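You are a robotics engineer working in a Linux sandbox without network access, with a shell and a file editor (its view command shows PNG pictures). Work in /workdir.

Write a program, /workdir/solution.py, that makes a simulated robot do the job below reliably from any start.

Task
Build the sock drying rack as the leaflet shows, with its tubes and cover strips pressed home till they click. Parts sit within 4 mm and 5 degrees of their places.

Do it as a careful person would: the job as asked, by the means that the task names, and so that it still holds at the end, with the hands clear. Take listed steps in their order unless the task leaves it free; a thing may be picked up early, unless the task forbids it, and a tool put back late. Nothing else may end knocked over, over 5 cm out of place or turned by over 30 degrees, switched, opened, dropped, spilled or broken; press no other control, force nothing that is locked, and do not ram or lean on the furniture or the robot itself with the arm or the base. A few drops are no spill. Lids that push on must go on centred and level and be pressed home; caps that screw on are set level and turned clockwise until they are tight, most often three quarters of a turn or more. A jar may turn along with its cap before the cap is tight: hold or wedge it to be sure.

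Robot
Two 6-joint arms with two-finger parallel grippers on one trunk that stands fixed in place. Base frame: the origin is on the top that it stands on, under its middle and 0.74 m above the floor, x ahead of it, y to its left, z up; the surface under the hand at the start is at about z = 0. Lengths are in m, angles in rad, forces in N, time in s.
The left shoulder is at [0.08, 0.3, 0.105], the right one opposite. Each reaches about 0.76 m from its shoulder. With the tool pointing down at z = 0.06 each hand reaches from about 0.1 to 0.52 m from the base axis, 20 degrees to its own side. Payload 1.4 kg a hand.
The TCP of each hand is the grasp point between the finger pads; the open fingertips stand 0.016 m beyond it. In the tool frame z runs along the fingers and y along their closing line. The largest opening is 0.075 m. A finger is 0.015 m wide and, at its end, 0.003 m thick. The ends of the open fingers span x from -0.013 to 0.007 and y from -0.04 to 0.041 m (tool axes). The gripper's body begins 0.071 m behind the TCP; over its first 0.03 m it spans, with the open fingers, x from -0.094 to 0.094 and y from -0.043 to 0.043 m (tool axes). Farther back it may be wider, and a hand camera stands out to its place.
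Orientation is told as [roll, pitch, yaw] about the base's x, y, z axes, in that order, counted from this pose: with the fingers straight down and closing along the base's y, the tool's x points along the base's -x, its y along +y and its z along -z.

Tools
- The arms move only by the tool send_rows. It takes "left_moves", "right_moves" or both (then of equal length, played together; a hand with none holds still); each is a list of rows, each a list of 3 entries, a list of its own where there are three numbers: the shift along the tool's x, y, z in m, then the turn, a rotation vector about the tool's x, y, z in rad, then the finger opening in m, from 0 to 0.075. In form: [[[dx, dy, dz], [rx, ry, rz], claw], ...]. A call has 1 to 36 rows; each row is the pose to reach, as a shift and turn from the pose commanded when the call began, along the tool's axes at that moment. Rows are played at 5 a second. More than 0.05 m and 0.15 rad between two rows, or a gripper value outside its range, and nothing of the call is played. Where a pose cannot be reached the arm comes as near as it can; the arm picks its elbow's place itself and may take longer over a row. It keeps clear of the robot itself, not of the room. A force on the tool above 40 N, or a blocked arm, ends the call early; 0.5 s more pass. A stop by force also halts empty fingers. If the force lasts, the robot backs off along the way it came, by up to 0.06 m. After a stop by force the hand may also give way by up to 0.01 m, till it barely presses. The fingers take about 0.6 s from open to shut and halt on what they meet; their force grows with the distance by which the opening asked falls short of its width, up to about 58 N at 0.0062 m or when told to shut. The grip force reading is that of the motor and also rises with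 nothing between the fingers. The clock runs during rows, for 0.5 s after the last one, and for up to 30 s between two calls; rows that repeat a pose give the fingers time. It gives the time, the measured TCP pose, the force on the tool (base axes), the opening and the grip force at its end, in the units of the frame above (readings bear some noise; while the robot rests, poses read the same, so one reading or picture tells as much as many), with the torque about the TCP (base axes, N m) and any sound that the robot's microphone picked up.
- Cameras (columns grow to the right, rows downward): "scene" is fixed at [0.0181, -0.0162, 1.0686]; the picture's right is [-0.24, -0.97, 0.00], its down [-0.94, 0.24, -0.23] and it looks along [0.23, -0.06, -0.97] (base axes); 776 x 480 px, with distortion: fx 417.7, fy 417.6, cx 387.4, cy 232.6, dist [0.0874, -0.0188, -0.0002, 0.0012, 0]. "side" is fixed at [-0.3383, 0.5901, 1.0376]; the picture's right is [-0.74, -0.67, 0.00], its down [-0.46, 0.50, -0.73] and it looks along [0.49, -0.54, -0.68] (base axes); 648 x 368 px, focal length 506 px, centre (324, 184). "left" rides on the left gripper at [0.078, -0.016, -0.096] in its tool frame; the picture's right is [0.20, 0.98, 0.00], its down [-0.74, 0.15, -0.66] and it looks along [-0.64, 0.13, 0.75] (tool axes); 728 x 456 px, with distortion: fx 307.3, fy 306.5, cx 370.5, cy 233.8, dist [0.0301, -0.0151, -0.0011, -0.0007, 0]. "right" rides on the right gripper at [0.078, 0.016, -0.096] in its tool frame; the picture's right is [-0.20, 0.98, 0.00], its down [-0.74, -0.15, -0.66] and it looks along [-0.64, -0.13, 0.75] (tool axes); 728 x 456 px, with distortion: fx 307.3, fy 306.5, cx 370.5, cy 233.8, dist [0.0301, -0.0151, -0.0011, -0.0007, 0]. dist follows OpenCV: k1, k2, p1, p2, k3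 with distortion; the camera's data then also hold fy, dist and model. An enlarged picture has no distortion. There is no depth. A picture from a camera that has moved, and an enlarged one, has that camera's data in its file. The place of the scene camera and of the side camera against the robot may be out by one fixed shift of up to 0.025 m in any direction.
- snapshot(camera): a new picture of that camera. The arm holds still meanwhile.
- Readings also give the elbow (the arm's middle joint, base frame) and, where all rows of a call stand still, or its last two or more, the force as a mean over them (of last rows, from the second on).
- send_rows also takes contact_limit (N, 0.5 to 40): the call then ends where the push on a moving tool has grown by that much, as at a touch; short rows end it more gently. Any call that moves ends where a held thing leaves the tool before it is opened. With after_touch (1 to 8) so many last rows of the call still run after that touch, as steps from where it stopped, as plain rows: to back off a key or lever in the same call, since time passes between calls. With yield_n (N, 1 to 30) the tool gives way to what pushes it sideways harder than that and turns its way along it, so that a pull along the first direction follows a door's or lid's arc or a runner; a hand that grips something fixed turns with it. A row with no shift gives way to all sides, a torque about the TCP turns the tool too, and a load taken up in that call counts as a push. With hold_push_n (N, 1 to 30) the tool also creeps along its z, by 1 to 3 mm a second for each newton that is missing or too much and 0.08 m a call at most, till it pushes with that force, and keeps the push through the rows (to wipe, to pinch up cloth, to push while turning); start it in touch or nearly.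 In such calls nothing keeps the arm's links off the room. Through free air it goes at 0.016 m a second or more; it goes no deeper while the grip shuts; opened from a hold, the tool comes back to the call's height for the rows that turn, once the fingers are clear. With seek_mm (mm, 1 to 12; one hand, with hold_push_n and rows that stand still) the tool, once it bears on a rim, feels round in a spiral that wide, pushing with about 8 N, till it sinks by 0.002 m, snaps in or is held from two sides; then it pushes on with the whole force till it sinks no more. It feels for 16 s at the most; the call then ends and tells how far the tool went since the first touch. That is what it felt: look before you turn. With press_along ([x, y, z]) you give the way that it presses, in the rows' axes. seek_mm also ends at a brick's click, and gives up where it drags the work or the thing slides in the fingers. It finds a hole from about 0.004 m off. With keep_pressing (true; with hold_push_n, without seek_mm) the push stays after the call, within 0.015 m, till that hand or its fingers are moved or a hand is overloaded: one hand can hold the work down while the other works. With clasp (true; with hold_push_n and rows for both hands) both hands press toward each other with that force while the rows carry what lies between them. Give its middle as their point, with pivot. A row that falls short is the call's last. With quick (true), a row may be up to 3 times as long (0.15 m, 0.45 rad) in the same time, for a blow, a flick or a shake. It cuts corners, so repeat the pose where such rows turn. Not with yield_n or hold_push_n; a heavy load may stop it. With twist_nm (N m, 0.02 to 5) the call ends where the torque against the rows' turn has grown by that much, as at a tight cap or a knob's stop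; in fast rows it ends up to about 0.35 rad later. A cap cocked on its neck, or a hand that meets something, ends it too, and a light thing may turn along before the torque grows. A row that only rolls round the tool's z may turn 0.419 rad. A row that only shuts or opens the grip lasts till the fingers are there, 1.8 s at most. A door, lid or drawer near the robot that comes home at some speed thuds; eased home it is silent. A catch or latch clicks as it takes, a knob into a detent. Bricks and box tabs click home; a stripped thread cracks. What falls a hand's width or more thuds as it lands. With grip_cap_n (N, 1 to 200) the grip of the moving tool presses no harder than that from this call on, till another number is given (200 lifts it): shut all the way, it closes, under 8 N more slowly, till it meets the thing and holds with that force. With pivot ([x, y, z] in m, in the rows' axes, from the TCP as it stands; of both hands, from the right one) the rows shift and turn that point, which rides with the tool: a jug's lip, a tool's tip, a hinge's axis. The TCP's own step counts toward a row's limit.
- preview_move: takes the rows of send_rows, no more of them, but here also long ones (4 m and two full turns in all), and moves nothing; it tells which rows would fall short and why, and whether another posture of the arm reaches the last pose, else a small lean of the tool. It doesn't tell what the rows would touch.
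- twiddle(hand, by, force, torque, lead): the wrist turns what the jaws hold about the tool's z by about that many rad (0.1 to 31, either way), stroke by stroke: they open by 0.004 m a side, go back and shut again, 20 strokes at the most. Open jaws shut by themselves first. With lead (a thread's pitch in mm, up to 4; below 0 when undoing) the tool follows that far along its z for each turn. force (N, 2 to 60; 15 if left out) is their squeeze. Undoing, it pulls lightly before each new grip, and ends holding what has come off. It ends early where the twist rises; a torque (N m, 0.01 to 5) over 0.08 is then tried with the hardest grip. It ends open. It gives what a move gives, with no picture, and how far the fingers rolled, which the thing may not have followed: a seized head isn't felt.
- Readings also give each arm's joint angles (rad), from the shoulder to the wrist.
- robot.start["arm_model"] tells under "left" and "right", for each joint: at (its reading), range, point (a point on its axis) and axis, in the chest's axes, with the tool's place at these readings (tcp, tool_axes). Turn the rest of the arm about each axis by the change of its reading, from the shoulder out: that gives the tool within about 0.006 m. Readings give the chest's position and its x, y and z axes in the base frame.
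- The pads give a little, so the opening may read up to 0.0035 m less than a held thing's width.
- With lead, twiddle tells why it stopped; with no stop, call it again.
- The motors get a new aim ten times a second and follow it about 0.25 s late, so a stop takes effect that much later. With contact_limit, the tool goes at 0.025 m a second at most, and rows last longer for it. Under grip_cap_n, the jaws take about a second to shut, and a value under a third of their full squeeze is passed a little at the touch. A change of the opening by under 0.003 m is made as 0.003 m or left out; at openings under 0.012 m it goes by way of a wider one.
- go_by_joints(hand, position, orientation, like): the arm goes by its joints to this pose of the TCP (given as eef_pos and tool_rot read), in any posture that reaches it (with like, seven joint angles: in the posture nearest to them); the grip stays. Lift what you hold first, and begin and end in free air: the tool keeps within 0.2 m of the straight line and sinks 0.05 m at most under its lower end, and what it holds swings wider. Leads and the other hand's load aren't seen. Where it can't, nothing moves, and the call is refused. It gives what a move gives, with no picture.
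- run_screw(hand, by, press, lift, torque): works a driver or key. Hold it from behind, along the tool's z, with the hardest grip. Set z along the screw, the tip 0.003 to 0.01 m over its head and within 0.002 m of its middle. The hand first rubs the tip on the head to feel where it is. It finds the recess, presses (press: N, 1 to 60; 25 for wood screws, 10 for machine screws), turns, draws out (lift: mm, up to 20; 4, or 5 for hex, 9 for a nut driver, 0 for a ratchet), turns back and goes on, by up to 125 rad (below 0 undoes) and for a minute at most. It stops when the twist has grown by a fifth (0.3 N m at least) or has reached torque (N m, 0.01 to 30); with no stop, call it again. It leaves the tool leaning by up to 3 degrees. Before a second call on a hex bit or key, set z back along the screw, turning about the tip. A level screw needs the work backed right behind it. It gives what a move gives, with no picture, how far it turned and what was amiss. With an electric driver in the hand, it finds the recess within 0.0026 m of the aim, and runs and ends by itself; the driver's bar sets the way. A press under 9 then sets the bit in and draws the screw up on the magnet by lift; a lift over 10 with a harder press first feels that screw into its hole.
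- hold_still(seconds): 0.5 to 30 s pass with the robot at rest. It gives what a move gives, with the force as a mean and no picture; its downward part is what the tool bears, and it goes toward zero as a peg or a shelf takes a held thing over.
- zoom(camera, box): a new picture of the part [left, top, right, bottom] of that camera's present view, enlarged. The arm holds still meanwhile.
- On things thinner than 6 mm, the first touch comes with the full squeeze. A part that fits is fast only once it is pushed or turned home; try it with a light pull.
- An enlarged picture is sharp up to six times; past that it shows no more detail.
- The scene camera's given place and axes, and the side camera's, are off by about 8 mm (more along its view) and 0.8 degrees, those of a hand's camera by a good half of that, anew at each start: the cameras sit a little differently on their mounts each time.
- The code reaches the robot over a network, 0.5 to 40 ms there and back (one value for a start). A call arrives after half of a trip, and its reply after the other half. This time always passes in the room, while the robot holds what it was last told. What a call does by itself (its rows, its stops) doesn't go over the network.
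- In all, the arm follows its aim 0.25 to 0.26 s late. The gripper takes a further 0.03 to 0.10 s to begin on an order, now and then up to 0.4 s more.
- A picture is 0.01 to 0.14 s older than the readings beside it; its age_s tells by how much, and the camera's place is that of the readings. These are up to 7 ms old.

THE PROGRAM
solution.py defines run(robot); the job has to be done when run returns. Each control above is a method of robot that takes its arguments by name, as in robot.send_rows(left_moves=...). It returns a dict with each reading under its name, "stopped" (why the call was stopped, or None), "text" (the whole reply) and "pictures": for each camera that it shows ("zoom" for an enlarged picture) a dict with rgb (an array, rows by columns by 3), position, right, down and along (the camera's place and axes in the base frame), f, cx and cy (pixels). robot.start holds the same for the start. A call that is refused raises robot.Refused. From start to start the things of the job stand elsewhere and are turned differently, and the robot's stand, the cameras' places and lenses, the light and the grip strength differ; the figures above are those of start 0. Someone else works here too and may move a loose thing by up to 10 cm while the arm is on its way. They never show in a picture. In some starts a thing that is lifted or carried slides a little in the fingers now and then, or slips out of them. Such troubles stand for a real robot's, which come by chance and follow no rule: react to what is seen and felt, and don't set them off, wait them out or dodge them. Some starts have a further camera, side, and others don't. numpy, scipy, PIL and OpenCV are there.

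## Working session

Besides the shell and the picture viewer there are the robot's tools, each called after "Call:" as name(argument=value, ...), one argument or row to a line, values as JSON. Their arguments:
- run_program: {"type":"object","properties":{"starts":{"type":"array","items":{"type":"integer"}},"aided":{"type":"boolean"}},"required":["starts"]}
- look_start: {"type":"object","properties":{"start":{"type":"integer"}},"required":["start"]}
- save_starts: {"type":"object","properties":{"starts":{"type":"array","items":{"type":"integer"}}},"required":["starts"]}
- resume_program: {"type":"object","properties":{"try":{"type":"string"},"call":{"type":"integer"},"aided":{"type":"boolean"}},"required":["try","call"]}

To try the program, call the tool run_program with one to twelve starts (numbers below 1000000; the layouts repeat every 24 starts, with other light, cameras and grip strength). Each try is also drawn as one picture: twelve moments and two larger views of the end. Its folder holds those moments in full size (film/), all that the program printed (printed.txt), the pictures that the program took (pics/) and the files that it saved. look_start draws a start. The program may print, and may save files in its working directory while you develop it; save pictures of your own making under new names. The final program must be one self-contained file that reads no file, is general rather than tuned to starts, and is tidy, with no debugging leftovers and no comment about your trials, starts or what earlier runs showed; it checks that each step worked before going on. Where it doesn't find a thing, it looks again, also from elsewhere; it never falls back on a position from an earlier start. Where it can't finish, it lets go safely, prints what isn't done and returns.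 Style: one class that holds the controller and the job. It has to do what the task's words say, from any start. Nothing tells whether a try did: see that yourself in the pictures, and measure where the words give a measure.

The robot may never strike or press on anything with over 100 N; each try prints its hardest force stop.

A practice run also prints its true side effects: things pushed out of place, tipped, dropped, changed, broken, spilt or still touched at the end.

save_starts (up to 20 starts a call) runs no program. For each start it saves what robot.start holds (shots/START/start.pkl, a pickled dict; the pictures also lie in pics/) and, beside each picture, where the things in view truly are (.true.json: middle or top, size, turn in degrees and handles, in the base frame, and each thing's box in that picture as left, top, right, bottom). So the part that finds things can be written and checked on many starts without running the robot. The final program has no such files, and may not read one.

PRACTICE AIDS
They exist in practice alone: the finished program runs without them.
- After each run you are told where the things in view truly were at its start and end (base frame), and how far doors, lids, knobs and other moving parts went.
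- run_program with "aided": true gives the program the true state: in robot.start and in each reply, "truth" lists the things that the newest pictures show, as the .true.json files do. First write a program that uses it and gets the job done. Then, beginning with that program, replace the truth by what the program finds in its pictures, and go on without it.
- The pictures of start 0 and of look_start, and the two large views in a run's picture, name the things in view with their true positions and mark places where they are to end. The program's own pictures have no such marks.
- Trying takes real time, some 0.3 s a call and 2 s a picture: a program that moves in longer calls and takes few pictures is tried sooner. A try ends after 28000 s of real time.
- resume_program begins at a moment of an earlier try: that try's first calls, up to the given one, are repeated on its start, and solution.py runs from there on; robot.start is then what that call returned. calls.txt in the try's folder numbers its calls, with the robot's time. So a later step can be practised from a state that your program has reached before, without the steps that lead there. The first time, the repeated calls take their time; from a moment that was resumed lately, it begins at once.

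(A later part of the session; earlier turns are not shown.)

```bash
cd /workdir; sed -n 1,520p src/main.py
```

```text
# ---------------------------------------------------------------- the job

BAR_PATTERNS = {"base": (GREY, 0.01, 0.28, 0.21), "rail": (TEAL, 0.03, 0.215, 0.022),
                "strip": (YELLOW, 0.008, 0.215, 0.02), "rest": (WHITE, 0.024, 0.262, 0.009, NOTCHES),
                "holder": (WOOD, 0.022, 0.23, 0.062), "rod": (WHITE, 0.01, 0.262, 0.009),
                "tube": (GREY, 0.008, 0.16, 0.014)}
LYING = {"tube": [shifted((-TUBE_LENGTH / 2, 0, TUBE_R)) @ turned(1, np.pi / 2) @ turned(2, np.pi / 2)],
         "rail": [np.eye(4)] + [shifted((0, s * 0.026, 0.016)) @ turned(0, s * 1.73) for s in (-1, 1)],
         "rod": [shifted(0.007 * UP)],
         "strip": [np.eye(4), shifted((0, STRIP_TOP / 2, HALF_WIDTH)) @ turned(0, np.pi / 2)]}
LAYING = {**LYING, "strip": [np.eye(4), shifted(0.012 * UP) @ turned(0, 0.9)]}  # one on edge is left to tip over
FIXTURES = "holder", "rest"
PARKING_YAWS = (2.3, 1.1, 0.0)
SHAKE = FRICTION * (1, 1, -1, 1, 1, 1)
PRESS_SPOTS = {"tube": [(0, 0, TUBE_LENGTH)], "strip": [(x, 0, STRIP_TOP) for x in (0, -0.08, 0.08, 0)]}
MOST_STEPS, MOST_FAILURES = 70, 8  # in all, and with one part
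LEAST_SHARE = 0.62  # of a thing's outline that has to show for it to count as found
DETOUR = 4  # the cost of laying a part down to take it anew
SURVEYING = (-1.7, -0.7, 0.7, 0.7, -0.7, -1.9), (1.7, 1.0, 2.4, 1.45, 0.7, 1.9)  # ranges of postures
WATCHING = (-2.2, -0.8, 0.6, -0.3, -1.25, -1.95), (2.2, 1.2, 2.6, 1.48, 1.25, 1.95)
SEARCHES = (0.07, 11), (0.15, 8), (0.35, 5)  # how widely spots to look at are strewn, and how many must show
WIDEST_TURN = 2.0  # rad within one call, whose rotation vectors must stay well under half a turn


def play_of(thing, shift, turn):
    """How a resting thing may differ from where it is believed to be, given its looseness sideways."""
    if not thing.parent:
        upright = thing.local[2, :3] ** 2
        return spread(shift * (1 - upright) + 0.05, turn * upright + 0.02) + thing.astray * spread(0.5, (2, 0.3, 0.3))
    if thing.kind == "tube":
        return spread((shift / 2, shift / 2, 0.3), (1, 1, 0.01))
    if thing.kind == "rod":
        return spread((2 * shift, shift, 0.3), (0.01, 0.1, turn))
    return spread((shift, shift, 0.3), (0.3, 0.1, turn))


def skidding(bar, shift, turn):
    """Limits, in a lying bar's own axes, for it to skid across and swing round by so many millimetres and degrees."""
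    return {"y": shift, "yaw": turn} if abs(where(bar)[2, 2]) > 0.7 else {"z": shift, "pitch": turn}


def doubt_of_guess(thing):
    """By how many millimetres and degrees a thing may be off the place that its colour suggests."""
    if thing.kind in ("base", "holder"):
        return {"x": 33, "y": 30, "yaw": 15}
    if thing.kind != "tube":
        return {"x": 33, **skidding(thing, 9, 5)}
    if thing.parent:
        return {}
    return {"x": 12, "y": 12} if thing.local[2, 2] > 0.5 else {"x": 15, "z": 45, "pitch": 7}


def core_of(thing):
    """Points along the inside of a thing."""
    return apply(where(thing), HANDLING.get(thing.kind, HANDLING["spot"]).beads[:, :3])


def poses_of(things):
    return [(thing, thing.local, thing.parent, thing.seat) for thing in things]


def restore(poses):
    for thing, local, parent, seat in poses:
        thing.local, thing.parent, thing.seat = local, parent, seat


def allow_for_sag(arm, sag):
    """Changes by how much the motors' aim is set off from the postures asked, leaving the present aim as it is."""
    arm.command, arm.sag = arm.command + sag - arm.sag, sag


def misplacement(part, pose):
    """How far a part's mating ends are from where they would be in a pose."""
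    ends = HANDLING[part.kind].ends
    return apply(where(part), ends) - apply(pose, ends)


class RackBuilder:
    """Looks at the kit, calibrates the arms on it and puts the parts in one after the other."""

    def __init__(self, robot):
        self.robot = robot
        self.troubles = RuntimeError, ValueError, robot.Refused
        self.rng = np.random.default_rng(0)
        self.arms = [make_arm(hand, robot.start) for hand in ARM_FOOT]
        self.scene = make_thing("scene", camera_pose(robot.start["pictures"]["scene"]), play=spread((8, 8, 20), 0.8))
        for camera in [self.scene] + [arm.camera for arm in self.arms]:
            camera.table = table_colour(robot.start["pictures"][camera.kind])
            camera.view = make_view(robot.start["pictures"][camera.kind], camera)
        self.body = make_thing("body", np.eye(4), shape=body_shape(where(self.scene)[2, 3]))
        self.room = make_thing("room", np.eye(4))
        self.kit = make_kit()
        self.base = self.kit[0]
        self.seats = make_seats(self.base)
        self.things = []  # all whose place is known
        self.part, self.seat = self.base, None  # the part in work, and where it is going
        self.outset = None  # the view from above before the work begins
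        self.in_vain = []  # where the fingers have shut on nothing
        self.table = None  # two corners of the area that things were seen to stand on

    # ------------------------------------------------------------ moving

    def hear(self, reply):
        for arm in self.arms:
            if arm.hand + "_eef_pos" in reply:
                read_arm(arm, reply)
        self.part.clicks += len(re.findall(r"heard.*(snap|click)", reply["text"]))
        return reply

    def play(self, arm, postures, opening=None):
        """Sends the arm through the postures, one a row where the steps are short enough."""
        arm.opening = arm.opening if opening is None else opening
        if headroom(np.array(postures)).min() < -0.2:
            raise RuntimeError("a pose is out of reach")
        arm.watching = False
        postures = [arm.command, *np.clip(postures, Q_LOW + arm.sag, Q_HIGH + arm.sag)]
        path = np.array(sum(map(paced, postures, postures[1:]), []))
        while len(path):
            moves = twist(inv(link_frames(arm.command - arm.sag)[6]) @ link_frames(path[:36] - arm.sag)[:, 6])
            moves = moves[np.maximum.accumulate(np.linalg.norm(moves[:, 3:], axis=1)) < WIDEST_TURN]
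            rows = [[move[:3].tolist(), move[3:].tolist(), float(arm.opening)] for move in moves]
            reply = self.hear(self.robot.send_rows(**{arm.hand + "_moves": rows}))
            short = re.search(r"out of reach.*?row (\d+).*", reply["text"])
            if reply["stopped"] or short:
                for halted in self.arms if reply["stopped"] else [arm]:
                    halted.command, halted.sag, halted.in_step = halted.q, 0, False
                self.get_in_step(arm)
                raise RuntimeError(reply["stopped"] or short[0])
            arm.command, path = path[len(rows) - 1], path[len(rows):]
            if arm.load and not arm.opening and not self.grips(arm, arm.load):
                raise RuntimeError(f"the {arm.load.kind} has slipped out of the fingers")
        return reply

    def get_in_step(self, arm):
        """Rows count from the commanded pose, which is uncertain after a stop; this sets it anew."""
        if not arm.in_step:
            T = shifted(ARM_FOOT[arm.hand]) @ link_frames(arm.q)[6]
            turn = Rotation.from_matrix((T @ TOOL_DOWN)[:3, :3]).as_euler("xyz")
            with contextlib.suppress(self.robot.Refused):
                reply = self.robot.go_by_joints(hand=arm.hand, position=T[:3, 3].tolist(), orientation=turn.tolist(),
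                                                like=arm.readings)
                arm.command, arm.sag, arm.in_step = arm.q, 0, True
                self.hear(reply)

    def shake(self, arm, q, size):
        """Shakes the joints out of their friction, ever less."""
        swings = [q + SHAKE * swing * (-1) ** i for i, swing in enumerate(np.linspace(size, 0.7, 8))]
        self.play(arm, paced(arm.command, q, 0.012) + list(np.repeat(swings, 2, axis=0)) + [q])

    def settle(self, arm, q, tries=1):
        """Brings the free arm to rest at q, and allows in this place for what it sags off its aim."""
        for _ in range(tries):
            self.shake(arm, q, 1.6)
            allow_for_sag(arm, np.clip(arm.sag + 0.6 * (arm.q - q), -FRICTION, FRICTION))
            miss = twist(inv(link_frames(q)[6]) @ link_frames(arm.q)[6])
            if np.linalg.norm(miss / spread(1.5, 0.6)) < 1:
                break

    def glide(self, arm, T, step=0.012, within=np.inf):
        """Moves the tool straight to T, each joint's aim leading by its friction."""
        here = where(arm.tool)
        move = twist(inv(here) @ T)
        count = 2 + int(max(np.linalg.norm(move[:3]) / step, np.linalg.norm(move[3:]) / 0.06))
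        pivot = inv(self.grasp_of(arm))[:3, 3] if arm.load and T[2, 3] < here[2, 3] else (0, 0, 0)
        path = easy_posture(arm, here @ untwist(np.outer(np.linspace(0, 1, count + 1)[1:], move)), pivot)
        lead = FRICTION * np.tanh(np.diff([arm.q, *path], axis=0) * count / 0.004)
        reply = self.play(arm, list(path + lead) + [path[-1] + lead[-1]])
        for _ in range(3):
            if np.linalg.norm((where(arm.tool) - T)[:3, 3]) > within:
                lead = np.clip(arm.command - path[-1] + 0.8 * (path[-1] - arm.q), -2 * FRICTION, 2 * FRICTION)
                reply = self.play(arm, [path[-1] + lead] * 2)
        return reply

    def other(self, arm):
        return self.arms[arm is self.arms[0]]

    def obstacles(self, arm, but=None):
        things = [thing for thing in self.things if thing not in (arm.load, but)]
        return surroundings([self.body, self.room] + things, self.other(arm))

    def space_for(self, arm):
        """A function that gives the arm's clearance in any postures, with what it holds now."""
        obstacles = self.obstacles(arm)
        load = arm.load and load_beads(arm.load.kind, self.grasp_of(arm))
        gap = arm.gap if arm.load else arm.opening
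        return lambda q: np.min([clearance(arm, q, gap, load, obstacles), guard_clearance(arm, q) - 0.01,
                                 (outreach(q) - 0.02) / 2], 0)

    def travel(self, arm, goal):
        """Goes to a posture by a way that keeps clear of everything."""
        self.get_in_step(arm)
        route = headroom(goal) > 0 and find_route(arm.q, goal, self.space_for(arm), self.rng)
        if not route:
            raise RuntimeError("there is no free way for the arm")
        allow_for_sag(arm, USUAL_SAG)
        route[0], step = arm.command, 0.03 if arm.load else 0.04
        self.play(arm, sum((paced(a, b, step) for a, b in zip(route, route[1:])), []) + [goal] * 2)

    def park(self, arm, yaw=PARKING_YAWS[0]):
        """Swings the arm aside; with a part in the hand, it waits over the place where it took that."""
        goal = arm.lifted if arm.load else np.array([yaw * np.sign(ARM_FOOT[arm.hand][1]), 0.15, 0.95, 1.4, 0, 0])
        if span(arm.command, goal) > 0.01:
            self.travel(arm, goal)

    def park_both(self, yaw=PARKING_YAWS[0]):
        first, second = sorted(self.arms, key=lambda arm: not arm.watching)
        with contextlib.suppress(RuntimeError):
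            self.park(first, yaw)
        self.park(second, yaw)
        self.park(first, yaw)

    def rise(self, arm, height):
        """Takes the hand straight up toward a height, as far as it reaches."""
        poses = shifted(np.linspace(0, max(height - where(arm.tool)[2, 3], 0) * UP, 20)) @ where(arm.tool)
        reached = np.minimum.accumulate(headroom(easy_posture(arm, poses))) > -0.05
        self.glide(arm, poses[max(reached.sum() - 1, 0)], 0.015)

    # ------------------------------------------------------------ looking

    def snapshot(self, camera):
        camera.view = make_view(self.hear(self.robot.snapshot(camera=camera.kind))["pictures"][camera.kind], camera)
        return camera.view

    def close_up(self, camera, things, margin=0.015):
        """An enlarged view of some things."""
        size = camera.view.size
        pixels = np.clip(project(camera.view, extent(things, margin))[0], 0, size)
        half = np.clip((np.ptp(pixels, axis=0) / size).max(), 1 / 6, 1) * size / 2
        middle = np.clip((pixels.min(0) + pixels.max(0)) / 2, half, size - half)
        box = np.clip([middle - half, middle + half], 0, size).ravel().tolist()
        return make_view(self.hear(self.robot.zoom(camera=camera.kind, box=box))["pictures"]["zoom"], camera)

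    def limbs(self):
        return [self.body] + [thing for arm in self.arms for thing in [*arm.links.values(), *arm.fingers]]

    def occluders(self):
        return self.things + self.limbs()

    def of_kind(self, *kinds):
        return [thing for thing in self.things if thing.kind in kinds]

    def group_of(self, carrier):
        """A thing with all that it carries."""
        return [thing for thing in self.kit if carrier in lineage(thing)]

    def lose(self, thing):
        """Forgets where a thing is."""
        group = self.group_of(thing)
        self.things = [other for other in self.things if other not in group]
        put(thing, where(thing), None, None)
        thing.seat, thing.clicks, thing.astray = None, 0, thing.kind in LYING

    def guesses(self, thing, view):
        """Yields places where a thing may be. One that went astray may have fallen over, or onto the rack."""
        colour, height, *bars = BAR_PATTERNS[thing.kind]
        if thing.astray:
            yield from filter(None, self.free_seats(thing.kind) + [thing.origin])
        if thing.kind == "tube":
            view = changes(view, self.outset) if view.camera is self.scene else view
            yield from (make_thing("seat", shifted((x, y, 0))) for x, y in match_posts(view, self.limbs()))
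        former, poses = heading_of(thing.local), LYING[thing.kind] if thing.astray else [np.eye(4)]
        for level in (0, RAIL_LEVEL + RAIL_TOP)[:1 + thing.astray]:
            for x, y, heading in match_bars(view, self.limbs(), colour, level + height, *bars):
                place = shifted((x, y, level)) @ turned(2, heading + np.pi * np.round((former - heading) / np.pi))
                if not level or covers(self.base, (x, y, 0)):
                    yield from (make_thing("seat", place @ pose) for pose in poses)

    def try_out(self, thing, camera, free):
        """Fits a thing to a close-up of its guessed place and tells how well that bears it out.
        Also gives the close-up, unless so much is hidden from above that a look from elsewhere will do better."""
        group = self.group_of(thing)
        view = self.close_up(camera, group, 0.035)
        eye = where(camera)[:3, 3]
        align([view], group, thing, self.occluders(), 3, **doubt_of_guess(thing))
        if thing.astray and not thing.parent:
            fit_edges([view], group, free, self.occluders() + group)
            rest_on(thing, self.things + [self.room], eye)
        fit = fit_edges([view], group, free, self.occluders() + group, 12)
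        share, count = support(fit, group)
        vague = camera is self.scene and camera not in free and np.diag(covariance_of(fit, thing))[:2].max() > 1e-6
        core = core_of(thing)
        known = np.isfinite(cast(self.of_kind(thing.kind), eye, core)[0]).mean() > 0.6
        in_body = thing.astray and distance_to(obstacles_of([self.body]), core[None], 0)[0] < 0.001
        misses = sum(np.linalg.norm(core.mean(0) - spot) < 0.015 for spot in self.in_vain)
        if count < 40 or known or in_body:
            return 0, None
        if vague and not thing.astray:
            return min(share, LEAST_SHARE), None
        return min(share, LEAST_SHARE + (share - LEAST_SHARE) / 2 ** misses), view

    def locate(self, thing, camera):
        """Looks for a thing with a camera, and returns the close-up that shows it.
        A thing that is only glimpsed stays missing, but its place is noted for the search."""
        group, results = self.group_of(thing), []
        free = group + [camera] * (not self.things)
        unfitted = poses_of(free)
        for place in self.guesses(thing, camera.view):
            self.set_down(thing, place)
            for part in group:
                part.play = play_of(part, 3, 1.5) if part is thing else play_of(part, 0.5, 0.3)
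            share, view = self.try_out(thing, camera, free)
            results.append((share, view, poses_of(free)))
            restore(unfitted)
            if share > 0.8 and not thing.astray:
                break
        _, view, poses = max(results + [(LEAST_SHARE, None, unfitted)], key=lambda result: result[0])
        restore(poses)
        self.things += group * bool(view)
        return view

    def missing(self):
        return [thing for thing in self.kit if thing.parent is None and thing not in self.things]

    def survey(self):
        """Looks from above for all things whose place is unknown, with the arms out of the way in one way after
        the other. The first time, this also corrects the scene camera's pose."""
        for yaw in PARKING_YAWS:
            if self.of_kind("leaflet") and not self.missing():
                break
            self.park_both(yaw)
            self.snapshot(self.scene)
            views = [view for thing in self.missing() for view in [self.locate(thing, self.scene)] if view]
            if self.of_kind("base") and not self.of_kind("leaflet"):
                fit_edges(views, self.things, self.things + [self.scene], self.occluders(), 12)
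                self.things.append(make_thing("leaflet", leaflet_pose(self.scene.view, where(self.base)[:3, 3])))

    def search(self, thing):
        """Looks for a thing with the hands' cameras, around where it was last known to be."""
        for (scatter, least), arm in itertools.product(SEARCHES, [arm for arm in self.arms if not arm.load]):
            spots = np.clip(self.rng.normal(where(thing)[:3, 3], scatter, (12, 3)), (0, -0.8, 0), (0.6, 0.8, 0))
            postures = self.viewpoints(arm, WATCHING, spots, least, 0.9)
            if len(postures):
                self.park(self.other(arm))
                self.travel(arm, postures[link_frames(postures)[:, 6, 2, 3].argmax()])
                self.look(arm)
                if self.locate(thing, arm.camera):
                    return self.park(arm)
        raise RuntimeError(f"a {thing.kind} is nowhere to be seen")

    def inspect(self):
        """Checks from above that all things are where they are believed to be, and finds those that are not."""
        self.park_both()
        self.base.local, self.base.play = levelled(self.base.local), play_of(self.base, 0.01, 0.01)
        glance = fit_edges([self.snapshot(self.scene)], self.things, [self.base], self.occluders(), 2)
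        for carrier in [thing for thing in self.kit if thing.parent is None and thing in self.things]:
            group = [thing for thing in self.group_of(carrier) if thing.kind not in FIXTURES]
            if carrier.kind in FIXTURES and self.gone(glance, group):
                self.lose(carrier)
                self.things += [] if self.locate(carrier, self.scene) else self.group_of(carrier)
            if carrier is self.base or any(self.gone(glance, [thing]) for thing in group):
                free = [thing for thing in group if not self.is_fixed(thing)]
                for thing in free:
                    thing.play = play_of(thing, 2, 1) if thing is carrier else play_of(thing, 1, 0.5)
                fit = fit_edges([self.close_up(self.scene, group)], group, free, self.occluders())
                for thing in free:
                    if thing in self.things and self.gone(fit, self.group_of(thing)):
                        self.lose(thing)
        self.survey()
        due = self.unfinished()
        needed = [self.base] + [lineage(part)[-1] for part in due if part.kind == due[0].kind]
        for thing in self.missing():
            if thing in needed:
                self.search(thing)
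        for part in self.kit:
            if part.seat and not self.is_fixed(part) and np.abs(misplacement(part, where(part.seat))).max() > 0.003:
                part.seat = None
                part.failures += 1

    def is_fixed(self, part):
        """Whether a part has clicked in or bears others."""
        later = list(itertools.dropwhile(part.kind.__ne__, self.seats))[1:]
        return bool(part.seat) and (part.clicks > 0 or any(other.seat for other in self.of_kind(*later)))

    def gone(self, fit, things):
        """Whether the things should show in a fit's pictures but do so in none."""
        shares = [share for share, count in (support(fit, things, view.camera) for view in fit.views) if count > 20]
        return bool(shares) and max(shares) < 0.5

    def look(self, arm, loose=(), subject=None, sliding=None):
        """Fits the tool, its load and the loose things to the hand's picture, and to close-ups of some things
        from above and from the other hand if that is watching."""
        arms = [arm] + [other for other in self.arms if other.watching]
        views = [self.snapshot(arm.camera)]
        if subject:
            views += [self.close_up(camera, subject) for camera in [self.scene] + [other.camera for other in arms[1:]]]
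        for looking in arms:
            known = min(len(looking.sightings), 5)
            looking.tool.play = spread((12, 7, 5, 4, 3, 2)[known], (3.5, 2, 1.2, 0.9, 0.7, 0.5)[known])
        marks = self.things if len(arm.sightings) > 2 or subject else self.of_kind("base", "rail", "strip")
        free, occluders = [looking.tool for looking in arms] + list(loose), self.occluders()
        if arm.load:
            arm.grip.local = arm.held_at
            free.append(arm.grip)
        believed = poses_of(thing for thing in free if thing is not sliding)
        fit = fit_edges(views, marks, free, occluders, 9 if len(arm.sightings) > 3 else 14)
        fitted, part = poses_of(free), arm.load or sliding
        if sliding and self.has_slid(views, arm, sliding):
            restore(believed)
            held_at, rival = arm.grip.local, fit_edges(views, marks, free, occluders)
            if agreement(rival, part) > agreement(fit, part) + 3:
                arm.held_at, fit = held_at, rival
            else:
                restore(fitted)
        for looking in arms:
            self.learn(looking, fit)
        return fit

    def has_slid(self, views, arm, thing):
        """Searches farther than a fit reaches, for a part that has slid in the fingers or on the table."""
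        part, across = (arm.load, {"z": 12, "pitch": 15}) if arm.load else (thing, skidding(thing, 12, 5))
        lengthwise = {"x": 40 if part.kind == "tube" else 110}
        return any([align(views, [part], thing, self.occluders(), 1, **limits) for limits in (across, lengthwise)])

    def learn(self, arm, fit):
        """Improves the arm's calibration by where a fit has shown its tool to be."""
        share, count = support(fit, [thing for thing in self.things if thing is not arm.load], arm.camera)
        covariance = covariance_of(fit, arm.tool)
        if share > 0.65 and count > 40 and np.all(np.diag(covariance) < (0.4 * arm.tool.play) ** 2):
            arm.sightings.append((arm.q, where(arm.tool), covariance))
            arm.errors = fit_arm_errors(arm.hand, arm.sightings)
        reckoned = true_frames(arm.hand, arm.errors, arm.q)[6]
        arm.bias = inv(reckoned) @ where(arm.tool) if share > 0.5 else np.eye(4)
        arm.tool.local = reckoned @ arm.bias

    def viewpoints(self, arm, ranges, points, least, distance):
        """Free postures in which the hand's camera sees at least so many of the points within that distance."""
        q = self.rng.uniform(*ranges, (30000, 6))
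        eyes = true_frames(arm.hand, arm.errors, q)[:, 6] @ arm.camera.local
        x, y, z = np.moveaxis((points - eyes[:, None, :3, 3]) @ eyes[:, :3, :3], -1, 0)
        seen = (np.abs(x) < z) & (y > -0.62 * z) & (y < 0.5 * np.abs(x) - 0.15 * z)
        seen &= x * x + y * y + z * z < distance ** 2
        q = np.vstack([q[(seen.sum(1) >= least) & (eyes[:, 2, 3] > 0.15)][:800], arm.q])
        apart = distance_to(self.obstacles(arm), *arm_beads(arm, q, arm.opening))
        return q[:-1][((apart > (0.045 if arm.sightings else 0.06)) & (self.space_for(arm)(q) > 0.02))[:-1]]

    def post_watcher(self, arm, seat):
        """Brings the other hand to where its camera sees the held part and its seat from the side."""
        watcher, beads = self.other(arm), HANDLING[arm.load.kind].beads[:, :3]
        points = np.vstack([apply(where(thing), beads) for thing in (arm.load, seat)])
        points = points[points[:, 2] < points[:, 2].min() + 0.13]
        watcher.opening = 0.075
        for least in (len(points), len(points) // 2, len(points) // 4):
            q = self.viewpoints(watcher, WATCHING, points, least, 0.8)
            if len(q) > 5:
                break
        eyes = (true_frames(watcher.hand, watcher.errors, q)[:, 6] @ watcher.camera.local)[:, :3, 3]
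        sight = eyes - points.mean(0)
        merit = (0.1 + np.abs(unit(sight) @ where(arm.tool)[:3, 1])) / (0.4 + np.linalg.norm(sight, axis=1))
        best = np.argsort(-merit)[:50]
        screens = [thing for thing in self.things if thing is not arm.load] + [*arm.links.values(), *arm.fingers]
        shown = [np.mean(cast(screens, eye, points)[0] > np.linalg.norm(points - eye, axis=1) - 0.02)
                 for eye in eyes[best]]
        q, watcher.watching = q[best[np.argsort(-merit[best] * np.square(shown))]], False
        while len(q) and not watcher.watching:
            with contextlib.suppress(RuntimeError):
                self.travel(watcher, q[0])
                watcher.watching = True
            q = q[span(watcher.q, q) < span(watcher.q, q[0]) - 0.05]

    def calibrate(self, arm):
        """Learns from the fingers' outlines where the camera sits on the hand, and from the kit the arm's errors."""
        mount, views = arm.camera.local, [arm.camera.view]
        marks = [apply(where(self.base), (x, y, SOCKET_TOP)) for x, y in SOCKETS]
        marks += [apply(where(bar), (x, 0, 0.02)) for bar in self.of_kind("rail", "strip") for x in (-0.07, 0.07)]
        for least, distance in ((5, 0.5), (4, 0.55), (3, 0.6), (3, 0.7)):
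            choices = self.viewpoints(arm, SURVEYING, np.array(marks), least, distance)
            if len(choices) > 25:
                break
        for _ in range(min(10, len(choices))):
            novelty = np.min([span(choices, q) for q, _, _ in arm.sightings] or [-span(choices, choices.mean(0))], 0)
            self.travel(arm, choices[novelty.argmax()])
            choices = np.delete(choices, novelty.argmax(), 0)
            if len(views) < 4:
                views.append(self.snapshot(arm.camera))
                arm.camera.local = mount
                fit_edges(views, arm.fingers, [arm.camera], arm.fingers, 12)
            self.look(arm)
            if len(arm.sightings) == 5:
                break
        self.park(arm)

    # ------------------------------------------------------------ choosing

    def visits(self, arm, part, place, grasps):
        """Costs and turns of the best visits by each grasp, to the part or to a seat for it. Over the table, a held
        part may be let go a little early. After a failure, chance has a say in the choice."""
        pose = shifted(0.005 * UP * bool(arm.load and not place.parent)) @ where(place)
        costs, turns = best_visits(arm, part.kind, pose, grasps, self.obstacles(arm, part), place is not part)
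        return costs + self.rng.uniform(0, 2 * part.failures, len(costs)), turns

    def efforts(self, part, place):
        """What it costs each arm, by each grasp, to take a part where it is or to put it into a seat."""
        return np.array([self.visits(arm, part, place, HANDLING[part.kind].grasps)[0] for arm in self.arms])

    def best_turn(self, arm, part, place, grasp):
        cost, turn = self.visits(arm, part, place, grasp[None])
        if np.isinf(cost[0]):
            raise RuntimeError("the place is out of reach")
        return turn[0]

    def free_seats(self, kind):
        return [seat for seat in self.seats[kind] if not any(part.seat is seat for part in self.kit)]

    def bare_spots(self, part):
        """Some places on the bare table where a part can be laid down; what rolls is not, unless it has fallen."""
        if part.kind in ("tube", "rod") and not part.astray:
            return []
        poses = shifted(self.rng.uniform((0.12, -0.6, 0), (0.48, 0.6, 0), (800, 3)))
        lying = self.rng.choice(LAYING[part.kind][:None if part.astray else 1], len(poses))
        poses = poses @ turned(2, self.rng.uniform(0, np.pi, len(poses))) @ lying
        beads = load_beads(part.kind, inv(poses))
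        obstacles = obstacles_of([self.body] + [thing for thing in self.things if thing is not part])
        free = distance_to(obstacles, beads[..., :3], beads[..., 3]) > 0.03
        on_top = np.all((beads[..., :2] > self.table[0]) & (beads[..., :2] < self.table[1]), axis=(1, 2))
        poses = poses[free & on_top & is_bare(self.scene.view, beads).all(1)]
        return [make_thing("seat", pose) for pose in poses[:12 + 6 * part.failures]]

    def choose(self, kind):
```

```bash
cd /workdir; sed -n 520,821p src/main.py
```

```text
    def choose(self, kind):
        """The next part of a kind to move: with which arm, by which grasp, and where to.
        If no grasp suits both its place and its seat, it is first laid down somewhere handier."""
        how, seats = HANDLING[kind], self.free_seats(kind)
        parts = [part for part in self.of_kind(kind) if not part.seat]
        take = np.array([self.efforts(part, part) for part in parts]) + how.awkward
        give = np.array([self.efforts(parts[0], seat) for seat in seats])
        direct = np.minimum((take[:, None] + give).min((2, 3)), 1e3)
        cramped = [min(np.linalg.norm(where(seat)[:2, 3] - foot[:2]) for foot in ARM_FOOT.values()) for seat in seats]
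        urgency = direct + 10 * ramp(np.array(cramped), 0.25, 0.05)  # what will hem an arm in comes last
        urgency -= 100 * np.array([[part.astray or part.parent is self.base] for part in parts])
        i, j = min(zip(*linear_sum_assignment(direct)), key=lambda pair: urgency[pair])
        options = [(take[i] + give[j], seats[j])]
        for spot in self.bare_spots(parts[i]) if direct[i, j] > 2 * DETOUR else ():
            via = self.efforts(parts[i], spot)
            options.append((take[i] + via + (via + give[j] + how.awkward).min(initial=100) + DETOUR, spot))
        costs, seat = min(options, key=lambda option: option[0].min())
        side, grasp = np.unravel_index(costs.argmin(), costs.shape)
        return self.arms[side], parts[i], how.grasps[grasp], seat

    def destination(self, arm):
        """Where a part goes that is still held after a mishap: the oftener it failed, the sooner back down."""
        part = arm.load
        seats, spares = self.free_seats(part.kind), [part.origin] + self.bare_spots(part)
        costs = [self.visits(arm, part, seat, self.grasp_of(arm)[None])[0][0]
                 + (seat in spares) * 20 * (1.7 - arm.failures) for seat in seats + spares]
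        return (seats + spares)[np.argmin(costs)]

    # ------------------------------------------------------------ handling parts

    def grasp_of(self, arm):
        return inv(where(arm.load)) @ where(arm.tool)

    def grips(self, arm, part):
        sideways = abs(where(part)[:3, 2] @ where(arm.tool)[:3, 1]) > 0.7
        return -0.004 < arm.gap - HANDLING[part.kind].widths[int(sideways)] < 0.003

    def take_hold(self, arm, part, grasp):
        """Notes that the part rides on the grip, a frame at the TCP whose x runs along the part."""
        x, _, z = np.ptp(HANDLING[part.kind].ends, axis=0) @ grasp[:3, :3]
        arm.load, arm.failures = part, 0
        arm.held_at = arm.grip.local = turned(1, np.arctan2(-z, x))
        put(part, where(arm.tool) @ inv(grasp), arm.grip, None)

    def set_down(self, part, seat):
        """Notes that the part rests in a place."""
        put(part, where(seat), seat.parent and lineage(seat)[-1], play_of(part, 2, 1) + spread((0, 0, 2), (0, 1, 0)))
        part.seat = seat if seat in self.seats.get(part.kind, ()) else None

    def opening_for(self, arm, part, T):
        """The opening that leaves the fingers at T most room between a part, perhaps askew, and its neighbours."""
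        q, obstacles = posture(arm, T)[None], obstacles_of([self.body] + self.things)
        gaps = HANDLING[part.kind].opening + np.arange(0, 0.029, 0.004)
        room = np.concatenate([distance_to(obstacles, *arm_beads(arm, q, gap)) for gap in gaps])
        return gaps[np.argmax(np.minimum(room, 0.008) - 0.1 * gaps)]

    def pick(self, arm, part, grasp):
        turn = self.best_turn(arm, part, part, grasp)
        arm.opening = self.opening_for(arm, part, where(part) @ turn @ grasp)
        ready = easy_posture(arm, stations(part.kind, where(part) @ turn @ grasp)[0])
        self.travel(arm, ready)
        self.settle(arm, ready)
        part.play, expected = play_of(part, 2, 1) + part.astray * spread(2, 1), where(part)
        fit = self.look(arm, [part], [part], None if part.parent or part.kind == "tube" else part)
        if self.gone(fit, [part]) or np.abs(misplacement(part, expected)).max() > 0.01:
            raise RuntimeError(f"the {part.kind} is no longer where it was")
        self.glide(arm, where(part) @ turn @ grasp, within=0.002)
        miss = twist(inv(where(part) @ turn @ grasp) @ where(arm.tool))
        self.play(arm, [arm.q] * 3, 0)
        part.origin = make_thing("seat", part.local, part.parent)
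        if not self.grips(arm, part):
            self.in_vain.append(core_of(part).mean(0))
            self.lose(part)
            raise RuntimeError(f"the fingers missed the {part.kind}")
        self.take_hold(arm, part, grasp @ untwist(miss * (1, 0, 1, 0, 1, 0)))
        above = stations(part.kind, where(arm.tool))[3]
        arm.lifted = easy_posture(arm, above)
        self.glide(arm, above)

    def look_at_work(self, arm, seat, sliding=None):
        """Looks at the part in work together with its seat and what bears that."""
        bearers = lineage(seat)[1:]
        around = self.group_of(bearers[-1]) if bearers else []
        for thing in bearers:
            thing.local = thing.seat.local if thing.seat else levelled(thing.local)
            thing.play = play_of(thing, 0.3, 0.2) if thing.parent else play_of(thing, 1.5, 0.7)
        loose = bearers + [self.part] * (arm.load is None and not self.part.clicks)
        fit = self.look(arm, loose, around + [self.part], sliding)
        if self.gone(fit, around) or self.gone(fit, [self.part]):
            raise RuntimeError(f"the {self.part.kind} or its seat is not where it should be")

    def line_up(self, arm, seat, turn):
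        """Brings the held part to hover exactly over its seat."""
        part = arm.load
        self.look_at_work(arm, seat, arm.grip)
        for attempt in range(6):
            hover = shifted((HANDLING[part.kind].depth + HOVER) * UP) @ where(seat) @ turn
            self.settle(arm, easy_posture(arm, hover @ self.grasp_of(arm), inv(self.grasp_of(arm))[:3, 3]))
            self.look_at_work(arm, seat, arm.grip)
            off = np.linalg.norm(misplacement(part, where(seat) @ turn)[:, :2], axis=1).max()
            if off < (0.0008 if part.kind == "strip" else 0.0012) + 0.0001 * attempt or not seat.parent:
                break

    def press(self, arm, T, point, force):
        q = posture(arm, T)
        slant = SLANTS[press_costs(arm, q[None]).argmin()]
        aim = np.clip(q + press_offset(arm, q, point, force, slant), Q_LOW, Q_HIGH)
        return self.play(arm, paced(arm.command, aim, 0.008) + [aim] * 2)

    def press_home(self, arm, part, T, point):
        """Presses ever harder till the part clicks, then eases off."""
        for force in PRESSES:
            if not part.clicks and (arm.load is None or self.grips(arm, part)):
                with contextlib.suppress(RuntimeError):
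                    self.press(arm, T, point, force)
        self.play(arm, paced(arm.command, posture(arm, T), 0.015))

    def insert(self, arm, seat, turn):
        """Lowers the lined-up part, with a wiggle if it catches on a rim, and tells whether it went in."""
        part, depth = arm.load, HANDLING[arm.load.kind].depth
        T = where(seat) @ turn @ self.grasp_of(arm)
        rest = max(depth - 0.01, 0)
        entered = shifted(rest * UP) @ T

        def height():
            return misplacement(part, where(seat) @ turn)[:, 2].max()

        self.glide(arm, entered, 0.006)
        if height() > rest + 0.004:
            self.shake(arm, posture(arm, shifted(((where(arm.tool) - T)[2, 3] - 0.003) * UP) @ T), 1.5)
            self.press(arm, entered, entered[:3, 3], 6)
            if height() > rest + 0.006:
                return False
        self.glide(arm, T, 0.006)
        self.press(arm, T, T[:3, 3], 6)
        if not part.clicks:
            self.look_at_work(arm, seat)
        aside = np.abs(misplacement(part, where(seat) @ turn).mean(0)[:2]).max()
        return part.clicks or not seat.parent or (height() < max(depth - 0.0075, 0.0045) and aside < 0.005)

    def draw_out(self, arm, seat, turn):
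        """Lifts a part that seems to have missed its seat. If the rack comes along, it is set back down instead."""
        rack, T, depth = self.group_of(self.base), where(arm.tool), HANDLING[arm.load.kind].depth
        engaged = seat.parent is self.base and misplacement(arm.load, where(seat) @ turn)[:, 2].min() < depth - 0.005
        self.glide(arm, shifted((depth + 0.01) * UP) @ T)
        stuck = engaged and self.gone(self.look(arm, [self.base], rack), rack)
        if stuck:
            self.glide(arm, T, 0.006)
        return not stuck

    def release(self, arm, seat):
        """Lets go of the held part in a seat and takes the hand away."""
        part = arm.load
        self.play(arm, paced(arm.command, arm.q, 0.015))
        self.play(arm, [arm.q] * 2, HANDLING[part.kind].opening)
        self.set_down(part, seat)
        arm.load = None
        self.glide(arm, stations(part.kind, where(arm.tool))[0])

    def place(self, arm, seat):
        part = arm.load
        turn = self.best_turn(arm, part, seat, self.grasp_of(arm))
        self.travel(arm, easy_posture(arm, stations(part.kind, where(seat) @ turn @ self.grasp_of(arm))[3]))
        self.post_watcher(arm, seat)
        for _ in range(3):
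            self.line_up(arm, seat, turn)
            if self.insert(arm, seat, turn) or not self.draw_out(arm, seat, turn):
                break
        else:
            raise RuntimeError(f"the {part.kind} does not go in")
        if seat in self.seats["tube"]:
            self.press_home(arm, part, where(seat) @ turn @ self.grasp_of(arm), where(seat)[:3, 3])
        self.release(arm, seat)
        if not part.clicks:
            self.look_at_work(arm, seat)
        if seat in self.seats["rail"]:
            cover = self.seats["strip"][self.seats["rail"].index(seat)]
            put(cover, where(part) @ shifted(RAIL_TOP * UP), part, None)

    def press_with_fingertips(self, part):
        """Presses on a seated part, at one spot after the other, till it clicks."""
        how = HANDLING["spot"]
        for spot in PRESS_SPOTS[part.kind]:
            point = apply(where(part), spot)
            visits = [best_visits(arm, "spot", shifted(point), how.grasps, self.obstacles(arm, part), True)
                      for arm in self.arms]
            costs = np.array([cost + how.awkward for cost, _ in visits])
            if part.clicks or np.isinf(costs.min()):
                continue
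            costs += self.rng.uniform(0, part.failures, costs.shape)
            side, grasp = np.unravel_index(costs.argmin(), costs.shape)
            arm, touch = self.arms[side], visits[side][1][grasp] @ how.grasps[grasp]
            self.park(self.other(arm))
            arm.opening = 0
            self.travel(arm, easy_posture(arm, stations("spot", shifted(point) @ touch)[3]))
            self.look_at_work(arm, part.seat)
            point = apply(where(part), spot)
            _, T, hover, above = stations("spot", shifted(point) @ touch)
            self.settle(arm, posture(arm, hover), 3)
            self.glide(arm, T, 0.006)
            self.press_home(arm, part, T, point)
            self.glide(arm, above)
        if not part.clicks:
            raise RuntimeError(f"the {part.kind} does not click")

    # ------------------------------------------------------------ the whole job

    def recover(self, arm):
        """After a mishap: finds out whether the hand still holds its part, and takes it out of the work."""
        part, arm.in_step = arm.load, False
        arm.failures += 1
        if part and part.clicks:
            self.release(arm, self.seat)
        elif part:
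            self.hear(self.robot.hold_still(seconds=1))
            if not self.grips(arm, part):
                arm.load = None
                self.lose(part)
        if self.space_for(arm)(arm.q[None])[0] < 0.03:
            self.play(arm, [arm.q] * 2, None if arm.load else min(arm.gap + 0.015, max(arm.opening, 0.042)))
            self.rise(arm, where(arm.tool)[2, 3] + 0.05)
        if arm.load and arm.failures > 3:
            self.put_back(arm)

    def unfinished(self):
        """The parts that are not home yet, in the leaflet's order."""
        return [part for kind in self.seats for part in self.kit
                if part.kind == kind and not (part.seat and (part.clicks or kind not in PRESS_SPOTS))]

    def advance(self):
        """Takes the next step."""
        kind = self.unfinished()[0].kind
        waiting = [part for part in self.unfinished() if part.kind == kind and part.seat]
        loaded = [arm for arm in self.arms if arm.load]
        if loaded:
            self.seat = self.destination(loaded[0])
            self.place(loaded[0], self.seat)
        elif waiting:
            self.part = waiting[0]
            self.press_with_fingertips(self.part)
        else:
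            arm, self.part, grasp, self.seat = self.choose(kind)
            self.pick(arm, self.part, grasp)
            self.place(arm, self.seat)

    def prepare(self):
        """Finds the kit and calibrates the arms on it."""
        for arm in self.arms:
            self.rise(arm, 0.3)
        self.survey()
        if self.base in self.missing():
            self.search(self.base)
            self.survey()
        for arm in self.arms:
            self.calibrate(arm)
        self.body.local = shifted(np.mean([arm.errors[12:15] for arm in self.arms], 0))
        corners = extent([self.body] + self.of_kind("base", "rail", "strip", *FIXTURES))[:, :2]
        self.outset, self.table = self.snapshot(self.scene), (corners.min(0), corners.max(0))

    def assemble(self):
        for _ in range(MOST_STEPS):
            try:
                if not self.outset:
                    self.prepare()
                self.inspect()
                if not self.unfinished():
                    return
                self.advance()
            except self.troubles as trouble:
                print(trouble)
                self.part.failures += 1
                for arm in self.arms:
                    with contextlib.suppress(*self.troubles):
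                        self.recover(arm)
                if self.part.failures >= MOST_FAILURES:
                    return

    def put_back(self, arm):
        """Sets the held part down where it was taken from, or on the bare table."""
        for seat in [arm.load.origin] + self.bare_spots(arm.load):
            with contextlib.suppress(*self.troubles):
                if arm.load:
                    grasp = self.grasp_of(arm)
                    T = where(seat) @ self.best_turn(arm, arm.load, seat, grasp) @ grasp
                    self.travel(arm, easy_posture(arm, stations(arm.load.kind, T)[3]))
                    self.settle(arm, posture(arm, stations(arm.load.kind, T)[2]), 3)
                    self.glide(arm, T, 0.006)
                    self.release(arm, seat)

    def build(self):
        self.assemble()
        for arm in self.arms:
            if arm.load:
                self.put_back(arm)
        with contextlib.suppress(*self.troubles):
            self.park_both()
        if self.unfinished():
            print("Not done:", ", ".join(part.kind for part in self.unfinished()))


def run(robot):
    RackBuilder(robot).build()
```

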